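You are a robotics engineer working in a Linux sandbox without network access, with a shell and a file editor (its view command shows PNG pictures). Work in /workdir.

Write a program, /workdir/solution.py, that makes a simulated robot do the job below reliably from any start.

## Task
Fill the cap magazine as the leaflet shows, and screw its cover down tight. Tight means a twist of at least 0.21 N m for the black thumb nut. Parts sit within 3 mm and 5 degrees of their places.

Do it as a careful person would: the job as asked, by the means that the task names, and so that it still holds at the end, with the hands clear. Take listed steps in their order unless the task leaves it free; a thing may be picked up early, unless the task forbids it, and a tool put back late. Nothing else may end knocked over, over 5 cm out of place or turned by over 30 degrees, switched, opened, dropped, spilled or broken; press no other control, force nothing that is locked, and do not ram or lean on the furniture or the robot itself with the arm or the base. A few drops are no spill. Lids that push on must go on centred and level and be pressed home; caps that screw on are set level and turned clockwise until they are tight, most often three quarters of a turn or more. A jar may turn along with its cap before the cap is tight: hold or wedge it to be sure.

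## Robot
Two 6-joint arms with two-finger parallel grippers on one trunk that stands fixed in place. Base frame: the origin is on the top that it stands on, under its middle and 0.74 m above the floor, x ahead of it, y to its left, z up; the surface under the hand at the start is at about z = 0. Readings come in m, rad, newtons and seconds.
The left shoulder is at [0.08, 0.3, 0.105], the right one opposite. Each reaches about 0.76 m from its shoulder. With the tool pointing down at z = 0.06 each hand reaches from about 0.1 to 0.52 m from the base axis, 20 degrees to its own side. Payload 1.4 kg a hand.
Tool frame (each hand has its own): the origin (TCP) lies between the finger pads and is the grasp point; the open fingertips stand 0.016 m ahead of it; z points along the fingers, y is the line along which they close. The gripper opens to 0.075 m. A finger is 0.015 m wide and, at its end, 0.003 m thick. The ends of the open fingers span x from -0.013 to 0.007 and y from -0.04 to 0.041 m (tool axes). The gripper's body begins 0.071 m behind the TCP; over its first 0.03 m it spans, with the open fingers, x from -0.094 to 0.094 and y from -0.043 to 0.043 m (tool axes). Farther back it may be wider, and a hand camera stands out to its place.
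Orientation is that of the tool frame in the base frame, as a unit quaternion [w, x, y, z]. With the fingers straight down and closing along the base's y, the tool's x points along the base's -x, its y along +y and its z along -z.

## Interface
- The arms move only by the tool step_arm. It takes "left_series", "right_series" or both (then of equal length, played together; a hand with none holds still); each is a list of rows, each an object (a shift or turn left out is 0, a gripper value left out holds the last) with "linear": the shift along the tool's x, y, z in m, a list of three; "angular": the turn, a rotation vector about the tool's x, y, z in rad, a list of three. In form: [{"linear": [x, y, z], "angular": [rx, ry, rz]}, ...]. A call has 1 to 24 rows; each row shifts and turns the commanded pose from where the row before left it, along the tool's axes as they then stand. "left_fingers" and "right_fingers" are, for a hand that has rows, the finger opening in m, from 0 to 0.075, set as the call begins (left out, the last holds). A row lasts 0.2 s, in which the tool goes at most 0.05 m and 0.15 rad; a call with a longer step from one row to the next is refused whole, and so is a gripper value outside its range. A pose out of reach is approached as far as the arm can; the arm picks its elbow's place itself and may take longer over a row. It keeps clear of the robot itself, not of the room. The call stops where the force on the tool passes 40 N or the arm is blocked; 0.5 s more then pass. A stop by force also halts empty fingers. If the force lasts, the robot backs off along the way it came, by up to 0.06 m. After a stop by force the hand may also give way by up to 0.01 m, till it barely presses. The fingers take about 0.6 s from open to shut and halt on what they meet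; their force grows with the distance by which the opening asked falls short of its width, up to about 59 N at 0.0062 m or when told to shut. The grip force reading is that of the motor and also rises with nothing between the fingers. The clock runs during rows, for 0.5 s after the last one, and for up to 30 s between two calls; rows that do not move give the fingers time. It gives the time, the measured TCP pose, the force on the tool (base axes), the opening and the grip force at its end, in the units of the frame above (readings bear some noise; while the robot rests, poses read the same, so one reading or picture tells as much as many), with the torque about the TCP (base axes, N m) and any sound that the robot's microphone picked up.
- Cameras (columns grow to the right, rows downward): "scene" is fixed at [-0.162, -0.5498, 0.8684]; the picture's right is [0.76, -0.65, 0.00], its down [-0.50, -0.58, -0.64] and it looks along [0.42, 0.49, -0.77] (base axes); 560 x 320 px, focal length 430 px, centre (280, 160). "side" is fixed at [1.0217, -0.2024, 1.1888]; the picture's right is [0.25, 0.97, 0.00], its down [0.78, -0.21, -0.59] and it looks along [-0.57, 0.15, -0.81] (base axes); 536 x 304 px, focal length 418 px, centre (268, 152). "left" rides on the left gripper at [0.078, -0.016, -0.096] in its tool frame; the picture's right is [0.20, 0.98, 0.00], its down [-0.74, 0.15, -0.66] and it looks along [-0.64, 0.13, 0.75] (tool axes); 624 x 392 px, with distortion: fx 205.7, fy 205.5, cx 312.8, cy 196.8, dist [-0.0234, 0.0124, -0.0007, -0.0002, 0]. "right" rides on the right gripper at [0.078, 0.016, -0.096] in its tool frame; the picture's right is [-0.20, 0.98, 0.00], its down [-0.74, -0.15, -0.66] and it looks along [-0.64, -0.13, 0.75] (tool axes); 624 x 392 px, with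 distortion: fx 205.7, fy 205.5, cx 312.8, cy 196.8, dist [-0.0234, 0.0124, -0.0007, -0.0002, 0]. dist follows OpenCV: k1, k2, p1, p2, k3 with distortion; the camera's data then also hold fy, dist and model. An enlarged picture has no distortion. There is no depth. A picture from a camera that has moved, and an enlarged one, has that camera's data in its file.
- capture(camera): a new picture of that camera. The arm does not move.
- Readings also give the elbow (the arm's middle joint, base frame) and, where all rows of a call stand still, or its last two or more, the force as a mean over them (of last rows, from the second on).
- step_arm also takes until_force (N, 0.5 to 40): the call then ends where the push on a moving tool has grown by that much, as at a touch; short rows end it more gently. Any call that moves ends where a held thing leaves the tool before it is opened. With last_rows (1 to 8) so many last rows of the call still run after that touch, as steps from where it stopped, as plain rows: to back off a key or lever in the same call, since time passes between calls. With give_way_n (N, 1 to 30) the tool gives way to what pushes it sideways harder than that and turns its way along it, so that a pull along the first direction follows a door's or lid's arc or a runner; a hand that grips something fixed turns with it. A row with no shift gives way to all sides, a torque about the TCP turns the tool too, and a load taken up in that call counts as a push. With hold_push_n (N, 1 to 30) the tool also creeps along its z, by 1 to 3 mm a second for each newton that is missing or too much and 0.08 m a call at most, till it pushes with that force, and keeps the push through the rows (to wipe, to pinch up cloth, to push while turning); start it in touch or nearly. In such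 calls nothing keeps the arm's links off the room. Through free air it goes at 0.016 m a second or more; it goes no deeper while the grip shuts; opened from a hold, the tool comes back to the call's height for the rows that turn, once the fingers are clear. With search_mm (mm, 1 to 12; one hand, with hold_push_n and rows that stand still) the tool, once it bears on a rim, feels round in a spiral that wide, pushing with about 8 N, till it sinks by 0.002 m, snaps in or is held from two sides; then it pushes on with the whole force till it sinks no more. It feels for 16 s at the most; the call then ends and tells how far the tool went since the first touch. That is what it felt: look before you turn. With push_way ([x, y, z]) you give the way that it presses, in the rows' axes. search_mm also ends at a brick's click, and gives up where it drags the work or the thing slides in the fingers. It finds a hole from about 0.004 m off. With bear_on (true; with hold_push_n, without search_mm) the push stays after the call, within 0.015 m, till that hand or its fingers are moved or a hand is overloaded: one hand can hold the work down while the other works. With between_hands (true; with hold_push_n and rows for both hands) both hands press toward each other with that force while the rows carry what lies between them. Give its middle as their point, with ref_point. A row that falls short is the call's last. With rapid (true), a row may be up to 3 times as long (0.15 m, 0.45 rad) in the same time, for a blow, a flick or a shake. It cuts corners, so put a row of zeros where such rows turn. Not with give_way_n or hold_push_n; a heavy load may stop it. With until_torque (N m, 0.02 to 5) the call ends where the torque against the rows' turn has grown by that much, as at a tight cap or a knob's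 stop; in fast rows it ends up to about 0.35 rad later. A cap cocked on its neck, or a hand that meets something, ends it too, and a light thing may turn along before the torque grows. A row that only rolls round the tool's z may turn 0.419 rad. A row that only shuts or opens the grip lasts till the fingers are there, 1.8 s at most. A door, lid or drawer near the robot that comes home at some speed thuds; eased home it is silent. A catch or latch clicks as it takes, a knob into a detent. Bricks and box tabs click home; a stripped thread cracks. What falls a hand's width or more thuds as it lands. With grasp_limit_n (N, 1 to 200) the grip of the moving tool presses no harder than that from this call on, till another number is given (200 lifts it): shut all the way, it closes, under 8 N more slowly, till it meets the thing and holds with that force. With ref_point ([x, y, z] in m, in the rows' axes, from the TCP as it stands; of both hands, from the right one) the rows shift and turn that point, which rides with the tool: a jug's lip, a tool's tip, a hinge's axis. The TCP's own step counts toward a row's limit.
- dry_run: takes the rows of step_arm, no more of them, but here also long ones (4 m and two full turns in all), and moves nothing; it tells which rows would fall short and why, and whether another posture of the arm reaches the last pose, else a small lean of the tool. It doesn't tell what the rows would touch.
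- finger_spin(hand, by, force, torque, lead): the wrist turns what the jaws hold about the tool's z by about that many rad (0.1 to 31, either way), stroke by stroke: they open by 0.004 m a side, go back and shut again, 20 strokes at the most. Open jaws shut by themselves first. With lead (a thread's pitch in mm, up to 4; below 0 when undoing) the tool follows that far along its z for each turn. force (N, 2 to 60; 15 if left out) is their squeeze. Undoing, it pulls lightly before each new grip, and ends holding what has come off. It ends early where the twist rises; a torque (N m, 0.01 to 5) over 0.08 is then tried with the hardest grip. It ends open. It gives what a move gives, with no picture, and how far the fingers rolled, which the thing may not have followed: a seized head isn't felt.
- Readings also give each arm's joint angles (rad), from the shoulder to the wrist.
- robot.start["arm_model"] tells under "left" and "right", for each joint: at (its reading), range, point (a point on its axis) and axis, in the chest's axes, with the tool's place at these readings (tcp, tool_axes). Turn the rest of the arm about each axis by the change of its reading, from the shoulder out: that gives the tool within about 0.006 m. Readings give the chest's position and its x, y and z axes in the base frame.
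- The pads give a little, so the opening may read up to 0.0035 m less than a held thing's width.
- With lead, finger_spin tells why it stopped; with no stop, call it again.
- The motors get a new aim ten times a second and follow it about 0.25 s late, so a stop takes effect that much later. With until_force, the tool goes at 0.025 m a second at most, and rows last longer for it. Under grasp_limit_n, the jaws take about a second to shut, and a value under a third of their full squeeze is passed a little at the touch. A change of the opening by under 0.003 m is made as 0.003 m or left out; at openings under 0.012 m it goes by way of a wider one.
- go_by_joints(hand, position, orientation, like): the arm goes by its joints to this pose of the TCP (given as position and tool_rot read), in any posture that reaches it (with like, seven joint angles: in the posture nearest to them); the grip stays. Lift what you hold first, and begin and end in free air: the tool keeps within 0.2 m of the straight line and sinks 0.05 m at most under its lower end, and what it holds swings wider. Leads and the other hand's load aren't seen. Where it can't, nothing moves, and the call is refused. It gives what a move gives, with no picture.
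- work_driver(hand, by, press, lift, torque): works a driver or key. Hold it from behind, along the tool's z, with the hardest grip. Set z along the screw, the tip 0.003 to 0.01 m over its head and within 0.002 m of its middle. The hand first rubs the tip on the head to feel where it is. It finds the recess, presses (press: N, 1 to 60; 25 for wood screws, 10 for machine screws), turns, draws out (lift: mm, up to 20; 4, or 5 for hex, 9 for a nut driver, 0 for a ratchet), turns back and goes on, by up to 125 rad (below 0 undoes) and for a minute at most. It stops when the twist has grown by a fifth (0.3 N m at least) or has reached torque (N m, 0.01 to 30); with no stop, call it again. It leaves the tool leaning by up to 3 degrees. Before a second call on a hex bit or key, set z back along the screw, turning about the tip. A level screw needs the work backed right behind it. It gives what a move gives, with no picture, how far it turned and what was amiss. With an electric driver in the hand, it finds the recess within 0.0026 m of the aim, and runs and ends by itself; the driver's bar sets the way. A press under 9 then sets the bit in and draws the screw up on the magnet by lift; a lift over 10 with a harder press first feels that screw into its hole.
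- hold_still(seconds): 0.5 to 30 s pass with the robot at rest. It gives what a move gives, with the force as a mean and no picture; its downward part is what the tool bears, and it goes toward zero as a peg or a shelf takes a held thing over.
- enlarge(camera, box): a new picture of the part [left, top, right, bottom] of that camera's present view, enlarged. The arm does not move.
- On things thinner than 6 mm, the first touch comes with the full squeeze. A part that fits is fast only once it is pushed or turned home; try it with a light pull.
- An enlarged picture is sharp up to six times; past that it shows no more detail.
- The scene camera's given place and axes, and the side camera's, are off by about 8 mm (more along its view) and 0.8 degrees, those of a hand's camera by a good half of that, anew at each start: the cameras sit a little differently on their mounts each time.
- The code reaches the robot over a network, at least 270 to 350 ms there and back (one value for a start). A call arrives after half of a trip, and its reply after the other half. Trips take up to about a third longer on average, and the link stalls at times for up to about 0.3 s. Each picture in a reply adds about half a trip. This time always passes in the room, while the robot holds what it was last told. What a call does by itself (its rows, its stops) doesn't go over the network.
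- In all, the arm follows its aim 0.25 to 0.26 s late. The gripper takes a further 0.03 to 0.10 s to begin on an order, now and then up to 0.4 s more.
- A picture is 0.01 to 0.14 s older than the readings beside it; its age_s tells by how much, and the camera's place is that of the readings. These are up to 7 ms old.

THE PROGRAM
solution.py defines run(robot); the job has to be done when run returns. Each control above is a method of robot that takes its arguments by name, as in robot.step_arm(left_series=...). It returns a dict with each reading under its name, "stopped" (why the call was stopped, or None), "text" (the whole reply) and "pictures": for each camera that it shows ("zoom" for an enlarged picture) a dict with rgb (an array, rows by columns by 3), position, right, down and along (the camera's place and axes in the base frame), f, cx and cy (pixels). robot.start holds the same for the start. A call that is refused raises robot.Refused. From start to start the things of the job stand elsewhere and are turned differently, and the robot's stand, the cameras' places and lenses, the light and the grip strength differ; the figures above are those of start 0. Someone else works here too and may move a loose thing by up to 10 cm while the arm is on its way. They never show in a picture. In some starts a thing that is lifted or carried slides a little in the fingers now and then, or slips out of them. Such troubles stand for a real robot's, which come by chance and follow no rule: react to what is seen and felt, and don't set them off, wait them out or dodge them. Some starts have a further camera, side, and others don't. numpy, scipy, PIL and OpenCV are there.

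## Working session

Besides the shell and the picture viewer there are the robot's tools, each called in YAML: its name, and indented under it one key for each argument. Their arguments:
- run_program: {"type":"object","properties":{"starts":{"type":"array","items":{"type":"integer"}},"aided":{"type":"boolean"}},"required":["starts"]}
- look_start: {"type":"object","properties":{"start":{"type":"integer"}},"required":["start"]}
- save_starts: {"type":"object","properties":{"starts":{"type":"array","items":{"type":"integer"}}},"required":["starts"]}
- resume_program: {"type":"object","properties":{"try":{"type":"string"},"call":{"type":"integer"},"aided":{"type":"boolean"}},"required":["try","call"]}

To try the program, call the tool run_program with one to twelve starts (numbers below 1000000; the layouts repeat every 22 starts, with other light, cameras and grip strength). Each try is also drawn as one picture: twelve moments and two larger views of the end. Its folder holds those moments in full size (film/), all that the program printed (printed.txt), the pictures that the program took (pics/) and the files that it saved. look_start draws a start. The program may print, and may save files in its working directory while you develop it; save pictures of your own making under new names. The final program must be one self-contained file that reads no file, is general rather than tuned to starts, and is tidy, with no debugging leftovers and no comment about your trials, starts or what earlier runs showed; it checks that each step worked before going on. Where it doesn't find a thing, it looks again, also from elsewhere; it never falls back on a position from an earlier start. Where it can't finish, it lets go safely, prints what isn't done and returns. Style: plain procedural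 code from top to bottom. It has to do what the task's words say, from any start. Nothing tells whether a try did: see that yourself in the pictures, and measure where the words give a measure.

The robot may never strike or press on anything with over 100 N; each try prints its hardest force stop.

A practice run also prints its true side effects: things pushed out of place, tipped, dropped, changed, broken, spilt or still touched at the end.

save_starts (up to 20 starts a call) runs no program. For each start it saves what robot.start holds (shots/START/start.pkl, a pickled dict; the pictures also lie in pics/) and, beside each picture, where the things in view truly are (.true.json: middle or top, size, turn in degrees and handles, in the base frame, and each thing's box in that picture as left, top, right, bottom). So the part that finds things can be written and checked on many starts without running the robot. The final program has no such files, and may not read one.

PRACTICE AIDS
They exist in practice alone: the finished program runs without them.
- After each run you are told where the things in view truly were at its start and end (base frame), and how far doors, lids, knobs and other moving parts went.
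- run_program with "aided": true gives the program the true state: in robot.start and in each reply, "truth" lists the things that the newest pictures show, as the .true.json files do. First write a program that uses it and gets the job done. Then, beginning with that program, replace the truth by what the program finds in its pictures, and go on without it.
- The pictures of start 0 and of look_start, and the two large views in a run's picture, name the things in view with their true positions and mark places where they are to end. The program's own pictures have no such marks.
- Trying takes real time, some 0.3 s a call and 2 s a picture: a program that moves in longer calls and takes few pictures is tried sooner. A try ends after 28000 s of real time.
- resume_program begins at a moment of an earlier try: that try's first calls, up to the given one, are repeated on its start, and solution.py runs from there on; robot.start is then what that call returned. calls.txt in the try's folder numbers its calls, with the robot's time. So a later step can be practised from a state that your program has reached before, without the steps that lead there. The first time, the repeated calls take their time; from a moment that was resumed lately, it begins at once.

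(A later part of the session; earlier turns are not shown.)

View /tmp/m.png

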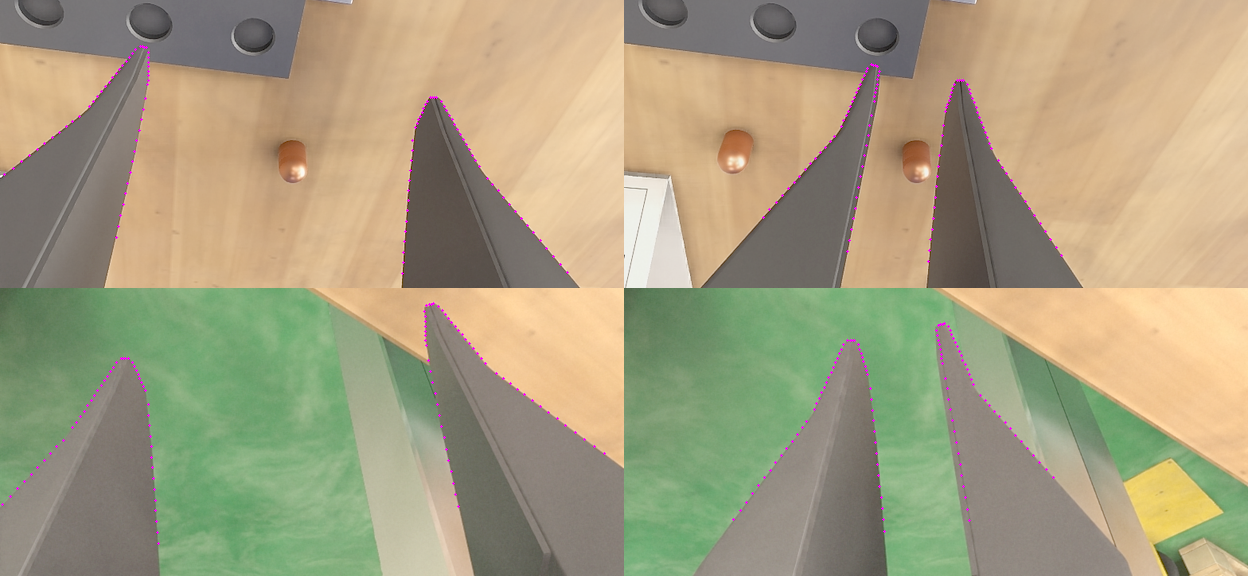

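```bash
cd /workdir && ls -R src dev | head -50 && cat src/00_head.py src/10_kin.py src/20_models.py src/30_fit.py
```

```text
dev:
__pycache__
bot.py
build.py
errm.py
kin.py
main.py
mont.py
sfm.py
vis.py

dev/__pycache__:
bot.cpython-313.pyc
kin.cpython-313.pyc
vis.cpython-313.pyc

src:
00_head.py
10_kin.py
20_models.py
30_fit.py
"""Fill the cap magazine: two drums, five domed caps, five flat caps, the cover and two thumb nuts."""
from itertools import accumulate, product
from types import SimpleNamespace

import cv2
import numpy as np
from numpy.linalg import inv, norm
from scipy.optimize import least_squares
from scipy.spatial.transform import Rotation
# ---------------------------------------------------------------- frames and arm kinematics

SIDE = {'left': 1, 'right': -1}
OTHER = {'left': 'right', 'right': 'left'}
LOW = np.array([-2.5, -1.53, 0.40, -1.535, -1.53, -2.05])
HIGH = np.array([2.5, 2.05, 3.05, 1.535, 1.53, 2.05])
DOWN = np.diag([-1.0, 1.0, -1.0])
UP = np.array([0.0, 0.0, 1.0])
OPEN = 0.075


def unit(v):
    return v / (np.linalg.norm(v, axis=-1, keepdims=True) + 1e-12)


def turn(vector):
    return Rotation.from_rotvec(vector).as_matrix()


def about(axis, angle):
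    """Rotation matrices about a coordinate axis, for an angle or an array of angles."""
    angle = np.asarray(angle, float)
    i, j = (axis + 1) % 3, (axis + 2) % 3
    R = np.zeros(angle.shape + (3, 3))
    R[..., axis, axis] = 1
    R[..., i, i] = R[..., j, j] = np.cos(angle)
    R[..., j, i] = np.sin(angle)
    R[..., i, j] = -R[..., j, i]
    return R


def frame(R=np.eye(3), p=(0, 0, 0)):
    R, p = np.asarray(R, float), np.asarray(p, float)
    M = np.zeros(np.broadcast_shapes(R.shape[:-2], p.shape[:-1]) + (4, 4))
    M[..., :3, :3], M[..., :3, 3], M[..., 3, 3] = R, p, 1
    return M


def upright(x, y, z, yaw=0.0):
    return frame(about(2, yaw), (x, y, z))


def shifted(M, by):
    return frame(p=by) @ M


def nudged(M, step):
    """M shifted by step[:3] and turned by step[3:] about its own origin, both in base axes."""
    return frame(turn(step[3:]) @ M[:3, :3], M[:3, 3] + step[:3])


def gap(A, B):
    """The step that takes frame A to frame B."""
    R = B[..., :3, :3] @ np.swapaxes(A[..., :3, :3], -1, -2)
    return np.concatenate([B[..., :3, 3] - A[..., :3, 3], Rotation.from_matrix(R).as_rotvec()], -1)


def carry(M, points):
    return np.asarray(points, float) @ np.swapaxes(M[..., :3, :3], -1, -2) + M[..., None, :3, 3]


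def heading(M):
    return np.arctan2(M[1, 0], M[0, 0])


def lean(M):
    return np.arccos(np.clip(M[2, 2], -1, 1))


def wrap(angle, period=2 * np.pi):
    return (angle + period / 2) % period - period / 2


def shoulder(hand):
    return np.array([0.06, 0.3 * SIDE[hand], 0.105])


def links(hand, q):
    """Frames of the six links and, last, of the tool."""
    chain = [frame(about(2, q[..., 0]), shoulder(hand)),
             frame(about(1, q[..., 1]), (0.02, 0, 0)),
             frame(about(1, q[..., 2] - np.pi / 2), (0, 0, 0.264)),
             frame(about(1, q[..., 3] - np.pi / 2), (0.245, 0, 0.06)),
             frame(about(0, q[..., 4]), (0, 0, -0.074)),
             frame(about(2, q[..., 5])),
             frame(DOWN, (-0.044, 0, -0.1663))]
    return list(accumulate(chain, np.matmul))


def tool_at(hand, q):
    return links(hand, q)[-1]


def joints_for(hand, M):
    """Joint angles that put the tool at M; NaN where it is out of reach."""
    R = M[..., :3, :3]
    wrist = M[..., :3, 3] - R @ [0.044, 0, 0.1663] - shoulder(hand)
    swing = np.arctan2(wrist[..., 1], wrist[..., 0])
    A = about(2, -swing) @ R @ DOWN
    pitch = np.arctan2(A[..., 0, 2], A[..., 2, 2])
    x = np.hypot(wrist[..., 0], wrist[..., 1]) - 0.02 + 0.074 * np.sin(pitch)
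    z = wrist[..., 2] + 0.074 * np.cos(pitch)
    upper, fore = 0.264, np.hypot(0.245, 0.06)
    cosine = (x * x + z * z - upper ** 2 - fore ** 2) / (2 * upper * fore)
    bend = np.arccos(np.where(np.abs(cosine) <= 1, cosine, np.nan))
    lift = np.arctan2(x, z) - np.arctan2(fore * np.sin(bend), upper + fore * np.cos(bend))
    elbow = bend + np.arctan2(0.06, 0.245)
    return np.stack([swing, lift, elbow, pitch - lift - elbow + np.pi,
                     np.arcsin(np.clip(-A[..., 1, 2], -1, 1)), np.arctan2(A[..., 1, 0], A[..., 1, 1])], -1)


def weight_torques(hand, q):
    """Rough torques that the arm's own weight puts on its joints."""
    F = links(hand, q)
    masses = [(1, (0, 0, 0.13), 1.5), (2, (0.12, 0, 0.05), 1.0), (3, (0, 0, -0.05), 0.5), (5, (0, 0, -0.055), 1.1)]
    torques = np.zeros(np.shape(q))
    for link, centre, mass in masses:
        at = carry(F[link], [centre])[..., 0, :]
        for j, axis in enumerate([2, 1, 1, 1, 0, 2][:link + 1]):
            arm, along = at - F[j][..., :3, 3], F[j][..., :3, axis]
            torques[..., j] += 9.81 * mass * (arm[..., 0] * along[..., 1] - arm[..., 1] * along[..., 0])
    return torques


def camera_mount(hand, error=np.zeros(6)):
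    s = SIDE[hand]
    axes = [[0.2022 * s, 0.9793, 0], [-0.7385, 0.1525 * s, -0.6568], [-0.6432, 0.1328 * s, 0.7541]]
    return nudged(frame(Rotation.from_matrix(np.transpose(axes)).as_matrix(), (0.0783, -0.0162 * s, -0.0965)), error)
# ---------------------------------------------------------------- edge models of the things
# A model is an array of edge points: place, tangent, the normals of the two faces that meet there, and
# whether the edge shows as a crease (1) or only where it forms the outline (0).

def ring(radius, z, centre=(0, 0), n=48, faces=((0, 1), (0, 1)), crease=1):
    angle = np.arange(n) * 2 * np.pi / n
    out = np.c_[np.cos(angle), np.sin(angle), np.zeros(n)]
    normals = [out * sideways + UP * upward for sideways, upward in faces]
    return np.c_[out * radius + (*centre, z), np.cross(UP, out), normals[0], normals[1], np.full(n, crease)]


def revolved(profile, creases, n=64):
    """A convex body of revolution from (radius, height) pairs that run from the foot upward."""
    profile = np.array(profile, float)
    steps = np.diff(profile, axis=0)
    normals = [(0, -1)] + [tuple(unit(np.array([dz, -dr]))) for dr, dz in steps] + [(0, 1)]
    parts = [ring(r, z, n=n, faces=normals[k:k + 2], crease=int(k in creases)) for k, (r, z) in enumerate(profile)]
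    for (r, z), (dr, dz), normal in zip(profile, steps, normals[1:]):
        count = int(np.hypot(dr, dz) / 0.0011)
        for share in (np.arange(count) + 0.5) / max(count, 1):
            side = ring(r + share * dr, z + share * dz, n=n, faces=(normal, normal), crease=0)
            side[:, 3:6] = unit(unit(side[:, :3] * (1, 1, 0)) * dr + UP * dz)
            side[:, 6:9] = side[:, 6:9] @ about(2, np.pi / n)
            side[:, 9:12] = side[:, 9:12] @ about(2, -np.pi / n)
            parts.append(side)
    return np.vstack(parts)


def segment(a, b, pitch, faces=(UP, UP), crease=1):
    a, b = np.array(a, float), np.array(b, float)
    n = max(2, int(np.linalg.norm(b - a) / pitch))
    places = a + np.outer((np.arange(n) + 0.5) / n, b - a)
    return np.c_[places, np.tile(np.r_[unit(b - a), faces[0], faces[1], crease], (n, 1))]


def block(centre, half, pitch, rounding=0.0):
    """The outline edges of a box whose edges are rounded."""
    parts = []
    for along in range(3):
        i, j = (along + 1) % 3, (along + 2) % 3
        for a, b in product((1, -1), repeat=2):
            first, second, run = np.eye(3)[i] * a, np.eye(3)[j] * b, np.eye(3)[along] * (half[along] - rounding)
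            core = centre + first * (half[i] - rounding) + second * (half[j] - rounding)
            facets = [first * np.cos(t) + second * np.sin(t) for t in np.linspace(0, np.pi / 2, 5)]
            for one, two in zip(facets, facets[1:]):
                middle = core + rounding * unit(one + two)
                parts.append(segment(middle - run, middle + run, pitch, (one, two), 0))
    return np.vstack(parts)


def rectangle(half_x, half_y, z, pitch, trim):
    return np.vstack([segment((s * half_x, trim - half_y, z), (s * half_x, half_y - trim, z), pitch) for s in (1, -1)]
                     + [segment((trim - half_x, s * half_y, z), (half_x - trim, s * half_y, z), pitch) for s in (1, -1)])
# ---------------------------------------------------------------- pictures and model fitting

def project(pic, points):
    """Pixels and depths of base-frame points in a picture."""
    C = pic['pose']
    Y = (np.asarray(points, float) - C[:3, 3]) @ C[:3, :3]
    depth = Y[..., 2]
    x, y = (np.clip(Y[..., k] / np.maximum(depth, 1e-4), -4, 4) for k in (0, 1))
    if 'dist' in pic:
        k1, k2, p1, p2, _ = pic['dist']
        r = x * x + y * y
        gain = 1 + k1 * r + k2 * r * r
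        x, y = x * gain + 2 * p1 * x * y + p2 * (r + 2 * x * x), y * gain + p1 * (r + 2 * y * y) + 2 * p2 * x * y
    return np.stack([pic['f'] * x + pic['cx'] - 0.5, pic.get('fy', pic['f']) * y + pic['cy'] - 0.5], -1), depth


def sample(image, pixels):
    pixels = np.asarray(pixels, np.float32)
    flat = pixels.reshape(len(pixels), -1, 2)
    values = cv2.remap(image, flat[..., 0], flat[..., 1], cv2.INTER_LINEAR)
    return values.reshape(pixels.shape[:-1] + image.shape[2:])


def in_view(pic, points):
    """Which points lie in the picture and are not hidden by the hand."""
    pixels, depth = project(pic, points)
    return (sample(pic['free'], pixels) > 0.99) & (depth > 0.02)


def showing(pic, model, pose):
    """Places, pixels and picture normals of the model's edges that show at this pose."""
    eye = carry(inv(pose), [pic['pose'][:3, 3]])[0]
    first, second = (np.sum(model[:, k:k + 3] * (eye - model[:, :3]), 1) > 0 for k in (6, 9))
    edges = model[(first != second) | (first & (model[:, 12] > 0))]
    if len(edges):
        edges = edges[in_view(pic, carry(pose, edges[:, :3]))]
    pixels = project(pic, carry(pose, edges[:, :3]))[0]
    along = unit(project(pic, carry(pose, edges[:, :3] + 1e-4 * edges[:, 3:6]))[0] - pixels)
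    return edges[:, :3], pixels, along[:, ::-1] * (1, -1)


def edge_image(pic):
    """Brightness and two colour differences; colour counts more, as grain and shadows have little of it."""
    if 'edges' not in pic:
        mix = np.array([[0.33, 0.33, 0.33], [1.0, -1.0, 0.0], [0.0, 1.0, -1.0]], np.float32)
        pic['edges'] = cv2.GaussianBlur(pic['rgb'].astype(np.float32) @ mix.T, (0, 0), 0.8)
    return pic['edges']


def nearest_edges(pic, pixels, normals, reach):
    """For each pixel the offset along its normal to the best edge within reach, and that edge's strength."""
    step = 0.5
    offsets = np.arange(-reach - 1.5, reach + 1.51, step)
    line = pixels[:, None] + offsets[:, None] * normals[:, None]
    tangents = normals[:, None, ::-1] * (1, -1)
    profile = sum(sample(edge_image(pic), line + k * tangents) for k in (-1.5, 0, 1.5)) / 3
    slope = np.linalg.norm(profile[:, 4:] - profile[:, :-4], axis=2) / (profile[..., 0].mean(1, keepdims=True) + 40)
    middle, offsets = slope[:, 1:-1], offsets[3:-3]
    peaks = middle * ((middle >= slope[:, :-2]) & (middle > slope[:, 2:]))
    best = np.argmax(np.minimum(peaks, 0.2 + 0.1 * peaks) * np.exp(-0.7 * (offsets / reach) ** 2), 1)
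    rows = np.arange(len(best))
    before, top, after = (slope[rows, best + k] for k in range(3))
    fine = np.clip(0.5 * (before - after) / np.minimum(before - 2 * top + after, -1e-6), -0.5, 0.5)
    return offsets[best] + step * fine, peaks[rows, best]


def slide(pic, model, poses, reach):
    """The best of the poses after sliding each across the view, by up to reach metres, onto strong edges."""
    C = pic['pose']
    scale = pic['f'] / max(project(pic, poses[0][:3, 3])[1], 0.03)
    coarse = max(1.0, reach * scale / 22)
    small = cv2.resize(edge_image(pic), None, fx=1 / coarse, fy=1 / coarse, interpolation=cv2.INTER_AREA)
    level = cv2.blur(small[..., 0], (5, 5))[..., None] + 40
    across, down = (cv2.Sobel(small, -1, k, 1 - k) / (4 * level) for k in (1, 0))
    n = int(reach * scale / coarse) + 1
    maps = [np.pad(np.minimum(np.linalg.norm(np.cos(a) * across + np.sin(a) * down, axis=2), 0.22)
                   - 0.6 * np.minimum(np.linalg.norm(np.cos(a) * down - np.sin(a) * across, axis=2), 0.22), n + 1)
            for a in np.arange(8) * np.pi / 8]
    best, found = -1.0, poses[0]
    for pose in poses:
        _, pixels, normals = showing(pic, model, pose)
        score = np.zeros((2 * n + 1, 2 * n + 1), np.float32)
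        bins = np.round(np.arctan2(normals[:, 1], normals[:, 0]) * 8 / np.pi).astype(int) % 8
        cells = np.clip(np.round((pixels + 0.5) / coarse + 0.5).astype(int), 0, small.shape[1::-1])
        for (u, v), k in zip(cells, bins):
            score += maps[k][v:v + 2 * n + 1, u:u + 2 * n + 1]
        score /= len(bins) + 10
        if score.max() > best:
            v, u = np.unravel_index(score.argmax(), score.shape)
            best, found = score.max(), shifted(pose, C[:3, :2] @ (u - n, v - n) * coarse / scale)
    return found


def fit(pic, model, pose, spread, reaches=(6, 4, 3, 2, 2), centre=None):
    """Fit a model's pose to a picture's edges. spread gives how far, per axis, the pose may be off centre.

    Returns the pose, the information matrix of the edges alone and the share of edge points that match.
    """
    centre = pose if centre is None else centre
    prior = np.diag(1 / np.square(spread))
    information, share = np.zeros((6, 6)), 0.0
    for reach in reaches:
        places, pixels, normals = showing(pic, model, pose)
        if len(places) < 20:
            return pose, information, 0.0
        offsets, strength = nearest_edges(pic, pixels, normals, reach)
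        targets = pixels + offsets[:, None] * normals
        trust = np.clip((strength - 0.025) / 0.08, 0, 1) * min(1.0, 60 / len(places))
        for width in (max(0.7, reach * 0.7), max(0.6, reach * 0.35), max(0.5, reach * 0.2)):
            points = carry(pose, places)
            now = project(pic, points)[0]
            miss = np.sum((targets - now) * normals, 1)
            slope = np.stack([np.sum((project(pic, points + 1e-5 * axis)[0] - now) * normals, 1) / 1e-5
                              for axis in np.eye(3)], 1)
            J = np.c_[slope, np.cross(points - pose[:3, 3], slope)]
            weight = trust / (1 + (miss / width) ** 2) ** 2 / width ** 2
            information = J.T @ (J * weight[:, None])
            pose = nudged(pose, np.linalg.solve(information + prior, J.T @ (weight * miss) + prior @ gap(pose, centre)))
        share = np.mean((np.abs(miss) < 1.2) & (strength > 0.04))
    return pose, information, share
```

```bash
cd /workdir && cat dev/bot.py dev/kin.py dev/vis.py dev/errm.py dev/build.py; cat solution.py; ls runs
```

```text
from kin import *
import pickle
class Bot:
    def __init__(s,robot):
        s.r=robot;s.last=robot.start;s.cmd={h:pose(robot.start,h) for h in SIDE};s.log=[]
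    def go(s,h,M,grip=None,joint=False,dl=0.04,da=0.12,pad=0,**kw):
        P=jline(h,s.cmd[h],M,dl,da) if joint else line(s.cmd[h],M,dl,da)
        rs=rows(P)+[{'linear':[0,0,0]}]*pad
        if grip is not None: kw[h+'_fingers']=grip
        for i in range(0,len(rs),24):
            s.last=s.r.step_arm(**{h+'_series':rs[i:i+24]},**kw)
        s.cmd[h]=M
        dp,dr=diff(M,pose(s.last,h))
        print(file=open('out.txt','a'),*(h,'t',s.last['t'],'cmd',M[:3,3],'err mm',np.round(dp*1e3,1),'deg',np.round(np.degrees(dr),1),'F',s.last[h+'_force'],'op',s.last[h+'_opening'],s.last['stopped'] or '',[k+':'+str(v) for k,v in s.last.items() if 'reach' in k or 'sound' in k]))
        return s.last
    def pic(s,c,box=None,tag=''):
        r=s.r.capture(camera=c) if box is None else s.r.enlarge(camera=c,box=box)
        p=list(r['pictures'].values())[0]
        s.log.append(dict(cam=c,box=box,pic=p,state={k:v for k,v in s.last.items() if k not in('pictures','text')},cmd=dict(s.cmd),tag=tag))
        return p
    def save(s):
        pickle.dump(s.log,open('log.pkl','wb'))
from vis import project
LENS={'f':205.7,'fy':205.5,'cx':312.8,'cy':196.8,'dist':[-0.0234,0.0124,-0.0007,-0.0002,0]}
HAND=np.array([[0,.045,.016],[0,-.045,.016],[.1,0,-.09],[.09,0,-.08],[-.09,.06,-.07],[-.09,-.06,-.07],[-.02,.09,-.06],[-.02,-.09,-.06],[-.044,0,-.2]])
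def views(h,X,rng,n,dist=(.14,.25),elev=(40,90),zmin=0.1,row=(50,150),col=(170,460),xmax=.53):
    out=[]
    for _ in range(400):
        N=3000
        for _ in range(N):
            az=rng.uniform(-np.pi,np.pi);el=np.radians(rng.uniform(*elev));d=rng.uniform(*dist)
            v=-np.array([np.cos(az)*np.cos(el),np.sin(az)*np.cos(el),np.sin(el)])
            u=np.array([(rng.uniform(*col)-312)/205,(rng.uniform(*row)-196)/205,1]);u/=np.linalg.norm(u)
            R=rot(v*rng.uniform(-np.pi,np.pi))@Ro.align_vectors([v],[u])[0].as_matrix()
            M=T(R,np.array(X)-v*d)@np.linalg.inv(mount(h))
            P=HAND@M[:3,:3].T+M[:3,3]
            if P[:,2].min()<zmin or P[:,0].max()>xmax or M[2,2]>-0.6 or np.hypot(P[:,0],P[:,1]).min()<0.14 or np.hypot(P[:,0]-.06,abs(P[:,1])-.3).min()<0.12: continue
            if not ok(ik(h,M),0.08): continue
            out.append(M)
            if len(out)==n: return out
    return out
def box(h,M,X,r):
    C=M@mount(h);uv=project(LENS,C,X);d=(np.array(X)-C[:3,3])@C[:3,2];k=205*r/d*np.linalg.norm(np.array(X)-C[:3,3])/d
    return [int(max(0,uv[0]-k)),int(max(0,uv[1]-k)),int(min(624,uv[0]+k)),int(min(392,uv[1]+k))]
def safe(b,h,M,zmin=0.1):
    A=b.cmd[h];P=jline(h,A,M)
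    if min((HAND@p[:3,:3].T+p[:3,3])[:,2].min() for p in P)<zmin-0.005:
        q=(ik(h,A)+ik(h,M))/2;V=fk(h,np.r_[q[0],0.1,1.2,1.2,0,q[5]]);b.go(h,V,joint=True)
    b.go(h,M,joint=True,pad=1)
import numpy as np
from scipy.spatial.transform import Rotation as Ro
np.set_printoptions(precision=4,suppress=True,linewidth=170)
SIDE={'left':1,'right':-1}
LO=np.array([-2.5,-1.53,0.04,-1.535,-1.53,-2.05]);HI=np.array([2.5,2.05,3.05,1.535,1.53,2.05])
def rot(v): return Ro.from_rotvec(v).as_matrix()
def Rz(a): return rot([0,0,a])
def Ry(a): return rot([0,a,0])
def Rx(a): return rot([a,0,0])
DOWN=np.diag([-1.,1,-1])
def T(R=np.eye(3),p=(0,0,0)):
    M=np.eye(4);M[:3,:3]=R;M[:3,3]=p;return M
def joints(r,h):
    a=np.array(r[h+'_joint angles']);s=-SIDE[h]
    return np.array([s*a[0],a[1],a[3],a[4],-s*(a[5]-np.pi/2),-s*a[6]])
def fk(h,q,frames=False):
    F=[]
    M=T(Rz(q[0]),(0.06,0.3*SIDE[h],0.105));F.append(M)
    M=M@T(Ry(q[1]),(0.02,0,0));F.append(M)
    M=M@T(Ry(q[2]-np.pi/2),(0,0,0.264));F.append(M)
    M=M@T(Ry(q[3]-np.pi/2),(0.245,0,0.06));F.append(M)
    M=M@T(Rx(q[4]),(0,0,-0.074));F.append(M)
    M=M@T(Rz(q[5]));F.append(M)
    M=M@T(DOWN,(-0.044,0,-0.1663))
    return (M,F) if frames else M
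def ik(h,M):
    R=M[:3,:3];W=M[:3,3]-R@[0.044,0,0.1663]-[0.06,0.3*SIDE[h],0.105]
    q1=np.arctan2(W[1],W[0])
    A=Rz(-q1)@R@DOWN
    pitch,q5,q6=Ro.from_matrix(A).as_euler('YXZ')
    x=np.hypot(W[0],W[1])-0.02+0.074*np.sin(pitch);z=W[2]+0.074*np.cos(pitch)
    a,b=0.264,np.hypot(.245,.06);d=np.hypot(x,z)
    c=(d*d-a*a-b*b)/(2*a*b)
    if abs(c)>1: return None
    e=np.arccos(c)
    q2=np.arctan2(x,z)-np.arctan2(b*np.sin(e),a+b*np.cos(e))
    q3=e+np.arctan2(.06,.245)
    return np.array([q1,q2,q3,pitch-q2-q3+np.pi,q5,q6])
def ok(q,m=0.03): return q is not None and np.all(q>LO+m) and np.all(q<HI-m) and q[2]>0.24+0.2
def pose(r,h):
    return T(Ro.from_quat(np.roll(r[h+'_tool_rot'],-1)).as_matrix(),r[h+'_position'])
def mount(h):
    s=SIDE[h]
    R=np.array([[0.2022*s,0.9793,0],[-0.7385,0.1525*s,-0.6568],[-0.6432,0.1328*s,0.7541]]).T
    u,_,v=np.linalg.svd(R)
    return T(u@v,(0.0783,-0.0162*s,-0.0965))
def campose(p):
    R=np.array([p['right'],p['down'],p['along']]).T
    u,_,v=np.linalg.svd(R)
    return T(u@v,p['position'])
def diff(A,B):
    return B[:3,3]-A[:3,3], Ro.from_matrix(B[:3,:3]@A[:3,:3].T).as_rotvec()
def tool(p,yaw=0,tilt=0,side=0):
    return T(Rz(yaw)@Ry(-tilt)@Rx(side)@DOWN,p)
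def rows(path):
    out=[]
    for A,B in zip(path[:-1],path[1:]):
        D=np.linalg.inv(A)@B
        out.append({'linear':D[:3,3].tolist(),'angular':Ro.from_matrix(D[:3,:3]).as_rotvec().tolist()})
    return out
def line(A,B,dl=0.04,da=0.12):
    dp,dr=diff(A,B);n=int(max(1,np.ceil(np.linalg.norm(dp)/dl),np.ceil(np.linalg.norm(dr)/da)))
    return [T(rot(dr*k/n)@A[:3,:3],A[:3,3]+dp*k/n) for k in range(n+1)]
def jline(h,A,B,dl=0.04,da=0.12):
    qa,qb=ik(h,A),ik(h,B)
    for n in range(1,200):
        P=[fk(h,qa+(qb-qa)*k/n) for k in range(n+1)]
        if all(np.linalg.norm(diff(a,b)[0])<dl and np.linalg.norm(diff(a,b)[1])<da for a,b in zip(P,P[1:])): return P
from kin import *
import cv2
from scipy.ndimage import map_coordinates
def project(p,C,X):
    Y=(np.asarray(X,float)-C[:3,3])@C[:3,:3];z=np.maximum(Y[...,2],1e-4);x=Y[...,0]/z;y=Y[...,1]/z
    if 'dist' in p:
        k1,k2,p1,p2,_=p['dist'];r=x*x+y*y;g=1+k1*r+k2*r*r
        x,y=x*g+2*p1*x*y+p2*(r+2*x*x),y*g+p1*(r+2*y*y)+2*p2*x*y
    return np.stack([p['f']*x+p['cx']-.5,p.get('fy',p['f'])*y+p['cy']-.5],-1)
def rays(p,C,uv):
    K=np.array([[p['f'],0,p['cx']-.5],[0,p.get('fy',p['f']),p['cy']-.5],[0,0,1]])
    n=cv2.undistortPoints(np.asarray(uv,float).reshape(-1,1,2),K,np.array(p.get('dist',[0,0,0,0,0]),float)).reshape(-1,2)
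    return np.c_[n,np.ones(len(n))]@C[:3,:3].T
def onplane(p,C,uv,z):
    d=rays(p,C,uv);return C[:3,3]+d*((z-C[2,3])/d[:,2:3])
def ortho(p,C,z,x0,x1,y0,y1,s):
    xs=np.arange(x1,x0,-s);ys=np.arange(y1,y0,-s);X=np.stack(list(np.meshgrid(xs,ys,indexing='ij'))+[np.full((len(xs),len(ys)),z)],-1)
    uv=project(p,C,X).astype(np.float32)
    return cv2.remap(p['rgb'],uv[...,0],uv[...,1],cv2.INTER_LINEAR)
def circle(c,r,n=90):
    a=np.arange(n)*2*np.pi/n
    return np.array(c,float)+r*np.c_[np.cos(a),np.sin(a),0*a]
def save(im,f='/tmp/m.png'): cv2.imwrite(f,np.ascontiguousarray(im[...,::-1]) if im.ndim==3 else im)
def grid(ims,cols):
    H=max(i.shape[0] for i in ims);W=max(i.shape[1] for i in ims);M=np.zeros((H*((len(ims)+cols-1)//cols),W*cols,3),np.uint8)
    for k,i in enumerate(ims): M[k//cols*H:k//cols*H+i.shape[0],k%cols*W:k%cols*W+i.shape[1]]=i if i.ndim==3 else i[...,None]
    return M
def draw(im,uv,col=(255,0,255),closed=True):
    cv2.polylines(im,[np.round(np.clip(uv,-5000,5000)*16).astype(np.int32)],closed,col,1,cv2.LINE_AA,4)
import sys;sys.path.insert(0,'/workdir/dev')
from kin import *
import pickle
from scipy.optimize import least_squares
def grav(h,q):
    M,F=fk(h,q,True)
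    ms=[(1,(0,0,.132),1.47),(2,(.122,0,.054),.98),(3,(0,0,-.05),.47),(4,(0,0,-.01),.4),(5,(0,0,-.08),.7)]
    tau=np.zeros(6)
    for j,ax in enumerate([2,1,1,1,0,2]):
        for k,c,m in ms:
            if k>=j: tau[j]+=np.cross((F[k]@np.r_[c,1])[:3]-F[j][:3,3],[0,0,-9.81*m])@F[j][:3,ax]
    return tau
if __name__=='__main__':
  for run in sys.argv[1:]:
    L=[e for e in pickle.load(open(run+'/log.pkl','rb')) if e['tag']=='view'];S=pickle.load(open(run+'/sfm.pkl','rb'))
    n=np.bincount(S['obs'][0][S['e']<1],minlength=len(L))
    use=[i for i in range(len(L)) if n[i]>=55]
    Q={i:ik(L[i]['cam'],S['C0'][i]@np.linalg.inv(mount(L[i]['cam']))) for i in use}
    TA={i:grav(L[i]['cam'],Q[i]) for i in use}
    print(run,len(use))
    D=np.array([np.r_[diff(S['C0'][i],S['C'][i])] for i in use])*np.r_[[1e3]*3,[57.3]*3]
    for h in SIDE:
        k=[L[i]['cam']==h for i in use];print(' raw',h,D[k].mean(0).round(1),D[k].std(0).round(1))
    for model in ('off','off+grav'):
        def res(x,pri=True):
            G=T(rot(x[3:6]),x[:3]);out=[]
            for i in use:
                h=L[i]['cam'];p=x[7:25] if h=='left' else x[25:43]
                q=Q[i]+p[:6]+(p[12:18]*TA[i] if 'grav' in model else 0)
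                C=S['C'][i].copy();C[:3,3]*=1+x[6]
                dp,dr=diff(fk(h,q)@mount(h)@T(rot(p[9:12]),p[6:9]),G@C)
                out+=list(dp*1e3)+list(dr*300)
            if not pri: return np.array(out).reshape(-1,6)*[1,1,1,.191,.191,.191]
            w=np.r_[[20]*6,[250]*3,[120]*3,[30]*6]
            return np.r_[out,x[7:25]*w,x[25:43]*w]
        r=least_squares(res,np.zeros(43),loss='soft_l1');x=r.x
        R=res(x,False);print(model,'resid mad',(1.48*np.median(abs(R),0)).round(2),'G',x[:7])
        for p in(x[7:25],x[25:43]): print('   off deg',np.degrees(p[:6]).round(2),'mount',(p[6:9]*1e3).round(1),np.degrees(p[9:12]).round(2),'comp deg/Nm',np.degrees(p[12:]).round(2))
    pickle.dump(x,open(run+'/errm.pkl','wb'))
    X=(S['X'][S['good']]*(1+x[6]))@rot(x[3:6]).T+x[:3]
    print(np.histogram(X[:,2],np.arange(-.02,.05,.002))[0])
import glob
src='\n\n'.join(open(f).read() for f in sorted(glob.glob('/workdir/src/*.py')))
open('/workdir/dev/main.py','w').write(src)
import sys;sys.path.insert(0,'/workdir/dev')
from bot import *
def run(robot):
    b=Bot(robot)
    rng=np.random.default_rng(1)
    for h in SIDE:
        s=SIDE[h];o='left' if h=='right' else 'right'
        b.go(o,tool((0.25,-0.5*s,0.13),-0.8*s),joint=True)
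        X=(0.307,0.006,0.03)
        for M in views(h,X,rng,14,dist=(.17,.3),elev=(45,90),row=(70,130),col=(200,420)):
            safe(b,h,M);b.pic(h,box(h,M,X,0.13),tag='mag')
        things={'left':[('spindle',(0.307,0.068,0.06),0.04),('drum',(0.191,0.221,0.015),0.065),('dome',(0.361,0.38,0.011),0.03),('cover',(0.443,0.005,0.013),0.13)],
                'right':[('flat',(0.377,-0.412,0.011),0.03),('nut',(0.291,-0.269,0.008),0.035),('tray',(0.43,-0.21,0.01),0.1)]}[h]
        for name,X,r in things:
            for el in((75,90),(50,65),(50,65),(20,35),(20,35)):
                for M in views(h,X,rng,1,dist=(.14,.25),elev=el,zmin=0.095 if name in('spindle','cover') else 0.06):
                    safe(b,h,M,0.1);b.pic(h,box(h,M,X,r),tag=name)
    b.go('right',tool((0.3,-0.2,0.14),0),joint=True)
    b.go('left',tool((0.3,0.2,0.17),-1.57,0.9),joint=True)
    for yaw,g in((0,.075),(1.57,.075),(-1.57,0.075),(-1.57,0.02)):
        b.go('right',tool((0.3,-0.15,0.14),yaw+.2*(yaw<0)),joint=True,grip=g,pad=2);b.pic('left',box('left',b.cmd['left'],(0.3,-0.15,0.24),0.17),tag='hand')
    b.save()
001_start0
004_start4
005_start0
006_start0
006_start1
006_start19
007_start0
```

View /workdir/start0/pics/000_side.png

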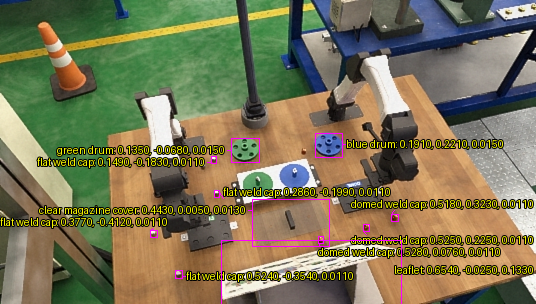

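```bash
cd /workdir && ls start0/pics shots/0 shots/0/pics runs/007_start0 | head -60; python3 -c "
import json
d=json.load(open('shots/0/pics/000_side.true.json'))
print(type(d))
for t in (d if isinstance(d,list) else d.get('things',d)): print(str(t)[:330])
"
```

```text
runs/007_start0:
calls.txt
film
film.png
log.pkl
out.txt
pics
printed.txt
solution.py

shots/0:
pics
start.pkl

shots/0/pics:
000_left.json
000_left.png
000_left.true.json
000_right.json
000_right.png
000_right.true.json
000_scene.json
000_scene.png
000_scene.true.json
000_side.json
000_side.png
000_side.true.json

start0/pics:
000_left.json
000_left.png
000_right.json
000_right.png
000_scene.json
000_scene.png
000_side.json
000_side.png
<class 'dict'>
{'name': 'blue drum', 'centre': [0.191, 0.221, 0.015], 'size': [0.096, 0.096, 0.03], 'yaw': 70.0, 'tilt': 0, 'foot_top_z': [0.0, 0.03], 'box': [315, 133, 342, 157]}
{'name': 'domed weld cap', 'centre': [0.518, 0.323, 0.011], 'size': [0.016, 0.016, 0.023], 'yaw': 180.0, 'tilt': 0, 'foot_top_z': [0.0, 0.023], 'box': [391, 214, 398, 221]}
{'name': 'domed weld cap', 'centre': [0.525, 0.225, 0.011], 'size': [0.016, 0.016, 0.023], 'yaw': -154.0, 'tilt': 0, 'foot_top_z': [0.0, 0.023], 'box': [363, 224, 369, 231]}
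{'name': 'domed weld cap', 'centre': [0.198, 0.128, 0.011], 'size': [0.016, 0.016, 0.023], 'yaw': 166.0, 'tilt': 0, 'foot_top_z': [0.0, 0.023]}
{'name': 'domed weld cap', 'centre': [0.361, 0.38, 0.011], 'size': [0.016, 0.016, 0.023], 'yaw': -142.0, 'tilt': 0, 'foot_top_z': [0.0, 0.023]}
{'name': 'domed weld cap', 'centre': [0.528, 0.076, 0.011], 'size': [0.016, 0.016, 0.023], 'yaw': -11.0, 'tilt': 0, 'foot_top_z': [0.0, 0.023], 'box': [318, 236, 323, 243]}
{'name': 'green drum', 'centre': [0.135, -0.068, 0.015], 'size': [0.096, 0.096, 0.03], 'yaw': -99.0, 'tilt': 0, 'foot_top_z': [0.0, 0.03], 'box': [231, 138, 259, 162]}
{'name': 'flat weld cap', 'centre': [0.286, -0.199, 0.011], 'size': [0.016, 0.016, 0.023], 'yaw': 97.0, 'tilt': 0, 'foot_top_z': [0.0, 0.023], 'box': [214, 190, 219, 197]}
{'name': 'flat weld cap', 'centre': [0.377, -0.412, 0.011], 'size': [0.016, 0.016, 0.023], 'yaw': -137.0, 'tilt': 0, 'foot_top_z': [0.0, 0.023], 'box': [150, 230, 157, 237]}
{'name': 'flat weld cap', 'centre': [0.524, -0.354, 0.011], 'size': [0.016, 0.016, 0.023], 'yaw': 76.0, 'tilt': 0, 'foot_top_z': [0.0, 0.023], 'box': [175, 270, 182, 278]}
{'name': 'flat weld cap', 'centre': [0.149, -0.183, 0.011], 'size': [0.016, 0.016, 0.023], 'yaw': -4.0, 'tilt': 0, 'foot_top_z': [0.0, 0.023], 'box': [211, 156, 216, 163]}
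{'name': 'clear magazine cover', 'centre': [0.443, 0.005, 0.013], 'size': [0.23, 0.104, 0.026], 'yaw': -89.0, 'tilt': 0, 'foot_top_z': [0.0, 0.026], 'box': [252, 199, 329, 246]}
{'name': 'black thumb nut', 'centre': [0.237, -0.383, 0.008], 'size': [0.03, 0.03, 0.015], 'yaw': 175.0, 'tilt': 0, 'foot_top_z': [0.0, 0.015]}
{'name': 'black thumb nut', 'centre': [0.291, -0.269, 0.008], 'size': [0.03, 0.03, 0.015], 'yaw': 102.0, 'tilt': 0, 'foot_top_z': [0.0, 0.015]}
{'name': 'leaflet', 'centre': [0.654, -0.025, 0.133], 'size': [0.42, 0.193, 0.265], 'yaw': -90.0, 'tilt': 0, 'foot_top_z': [0.0, 0.265], 'box': [221, 240, 401, 304]}
```

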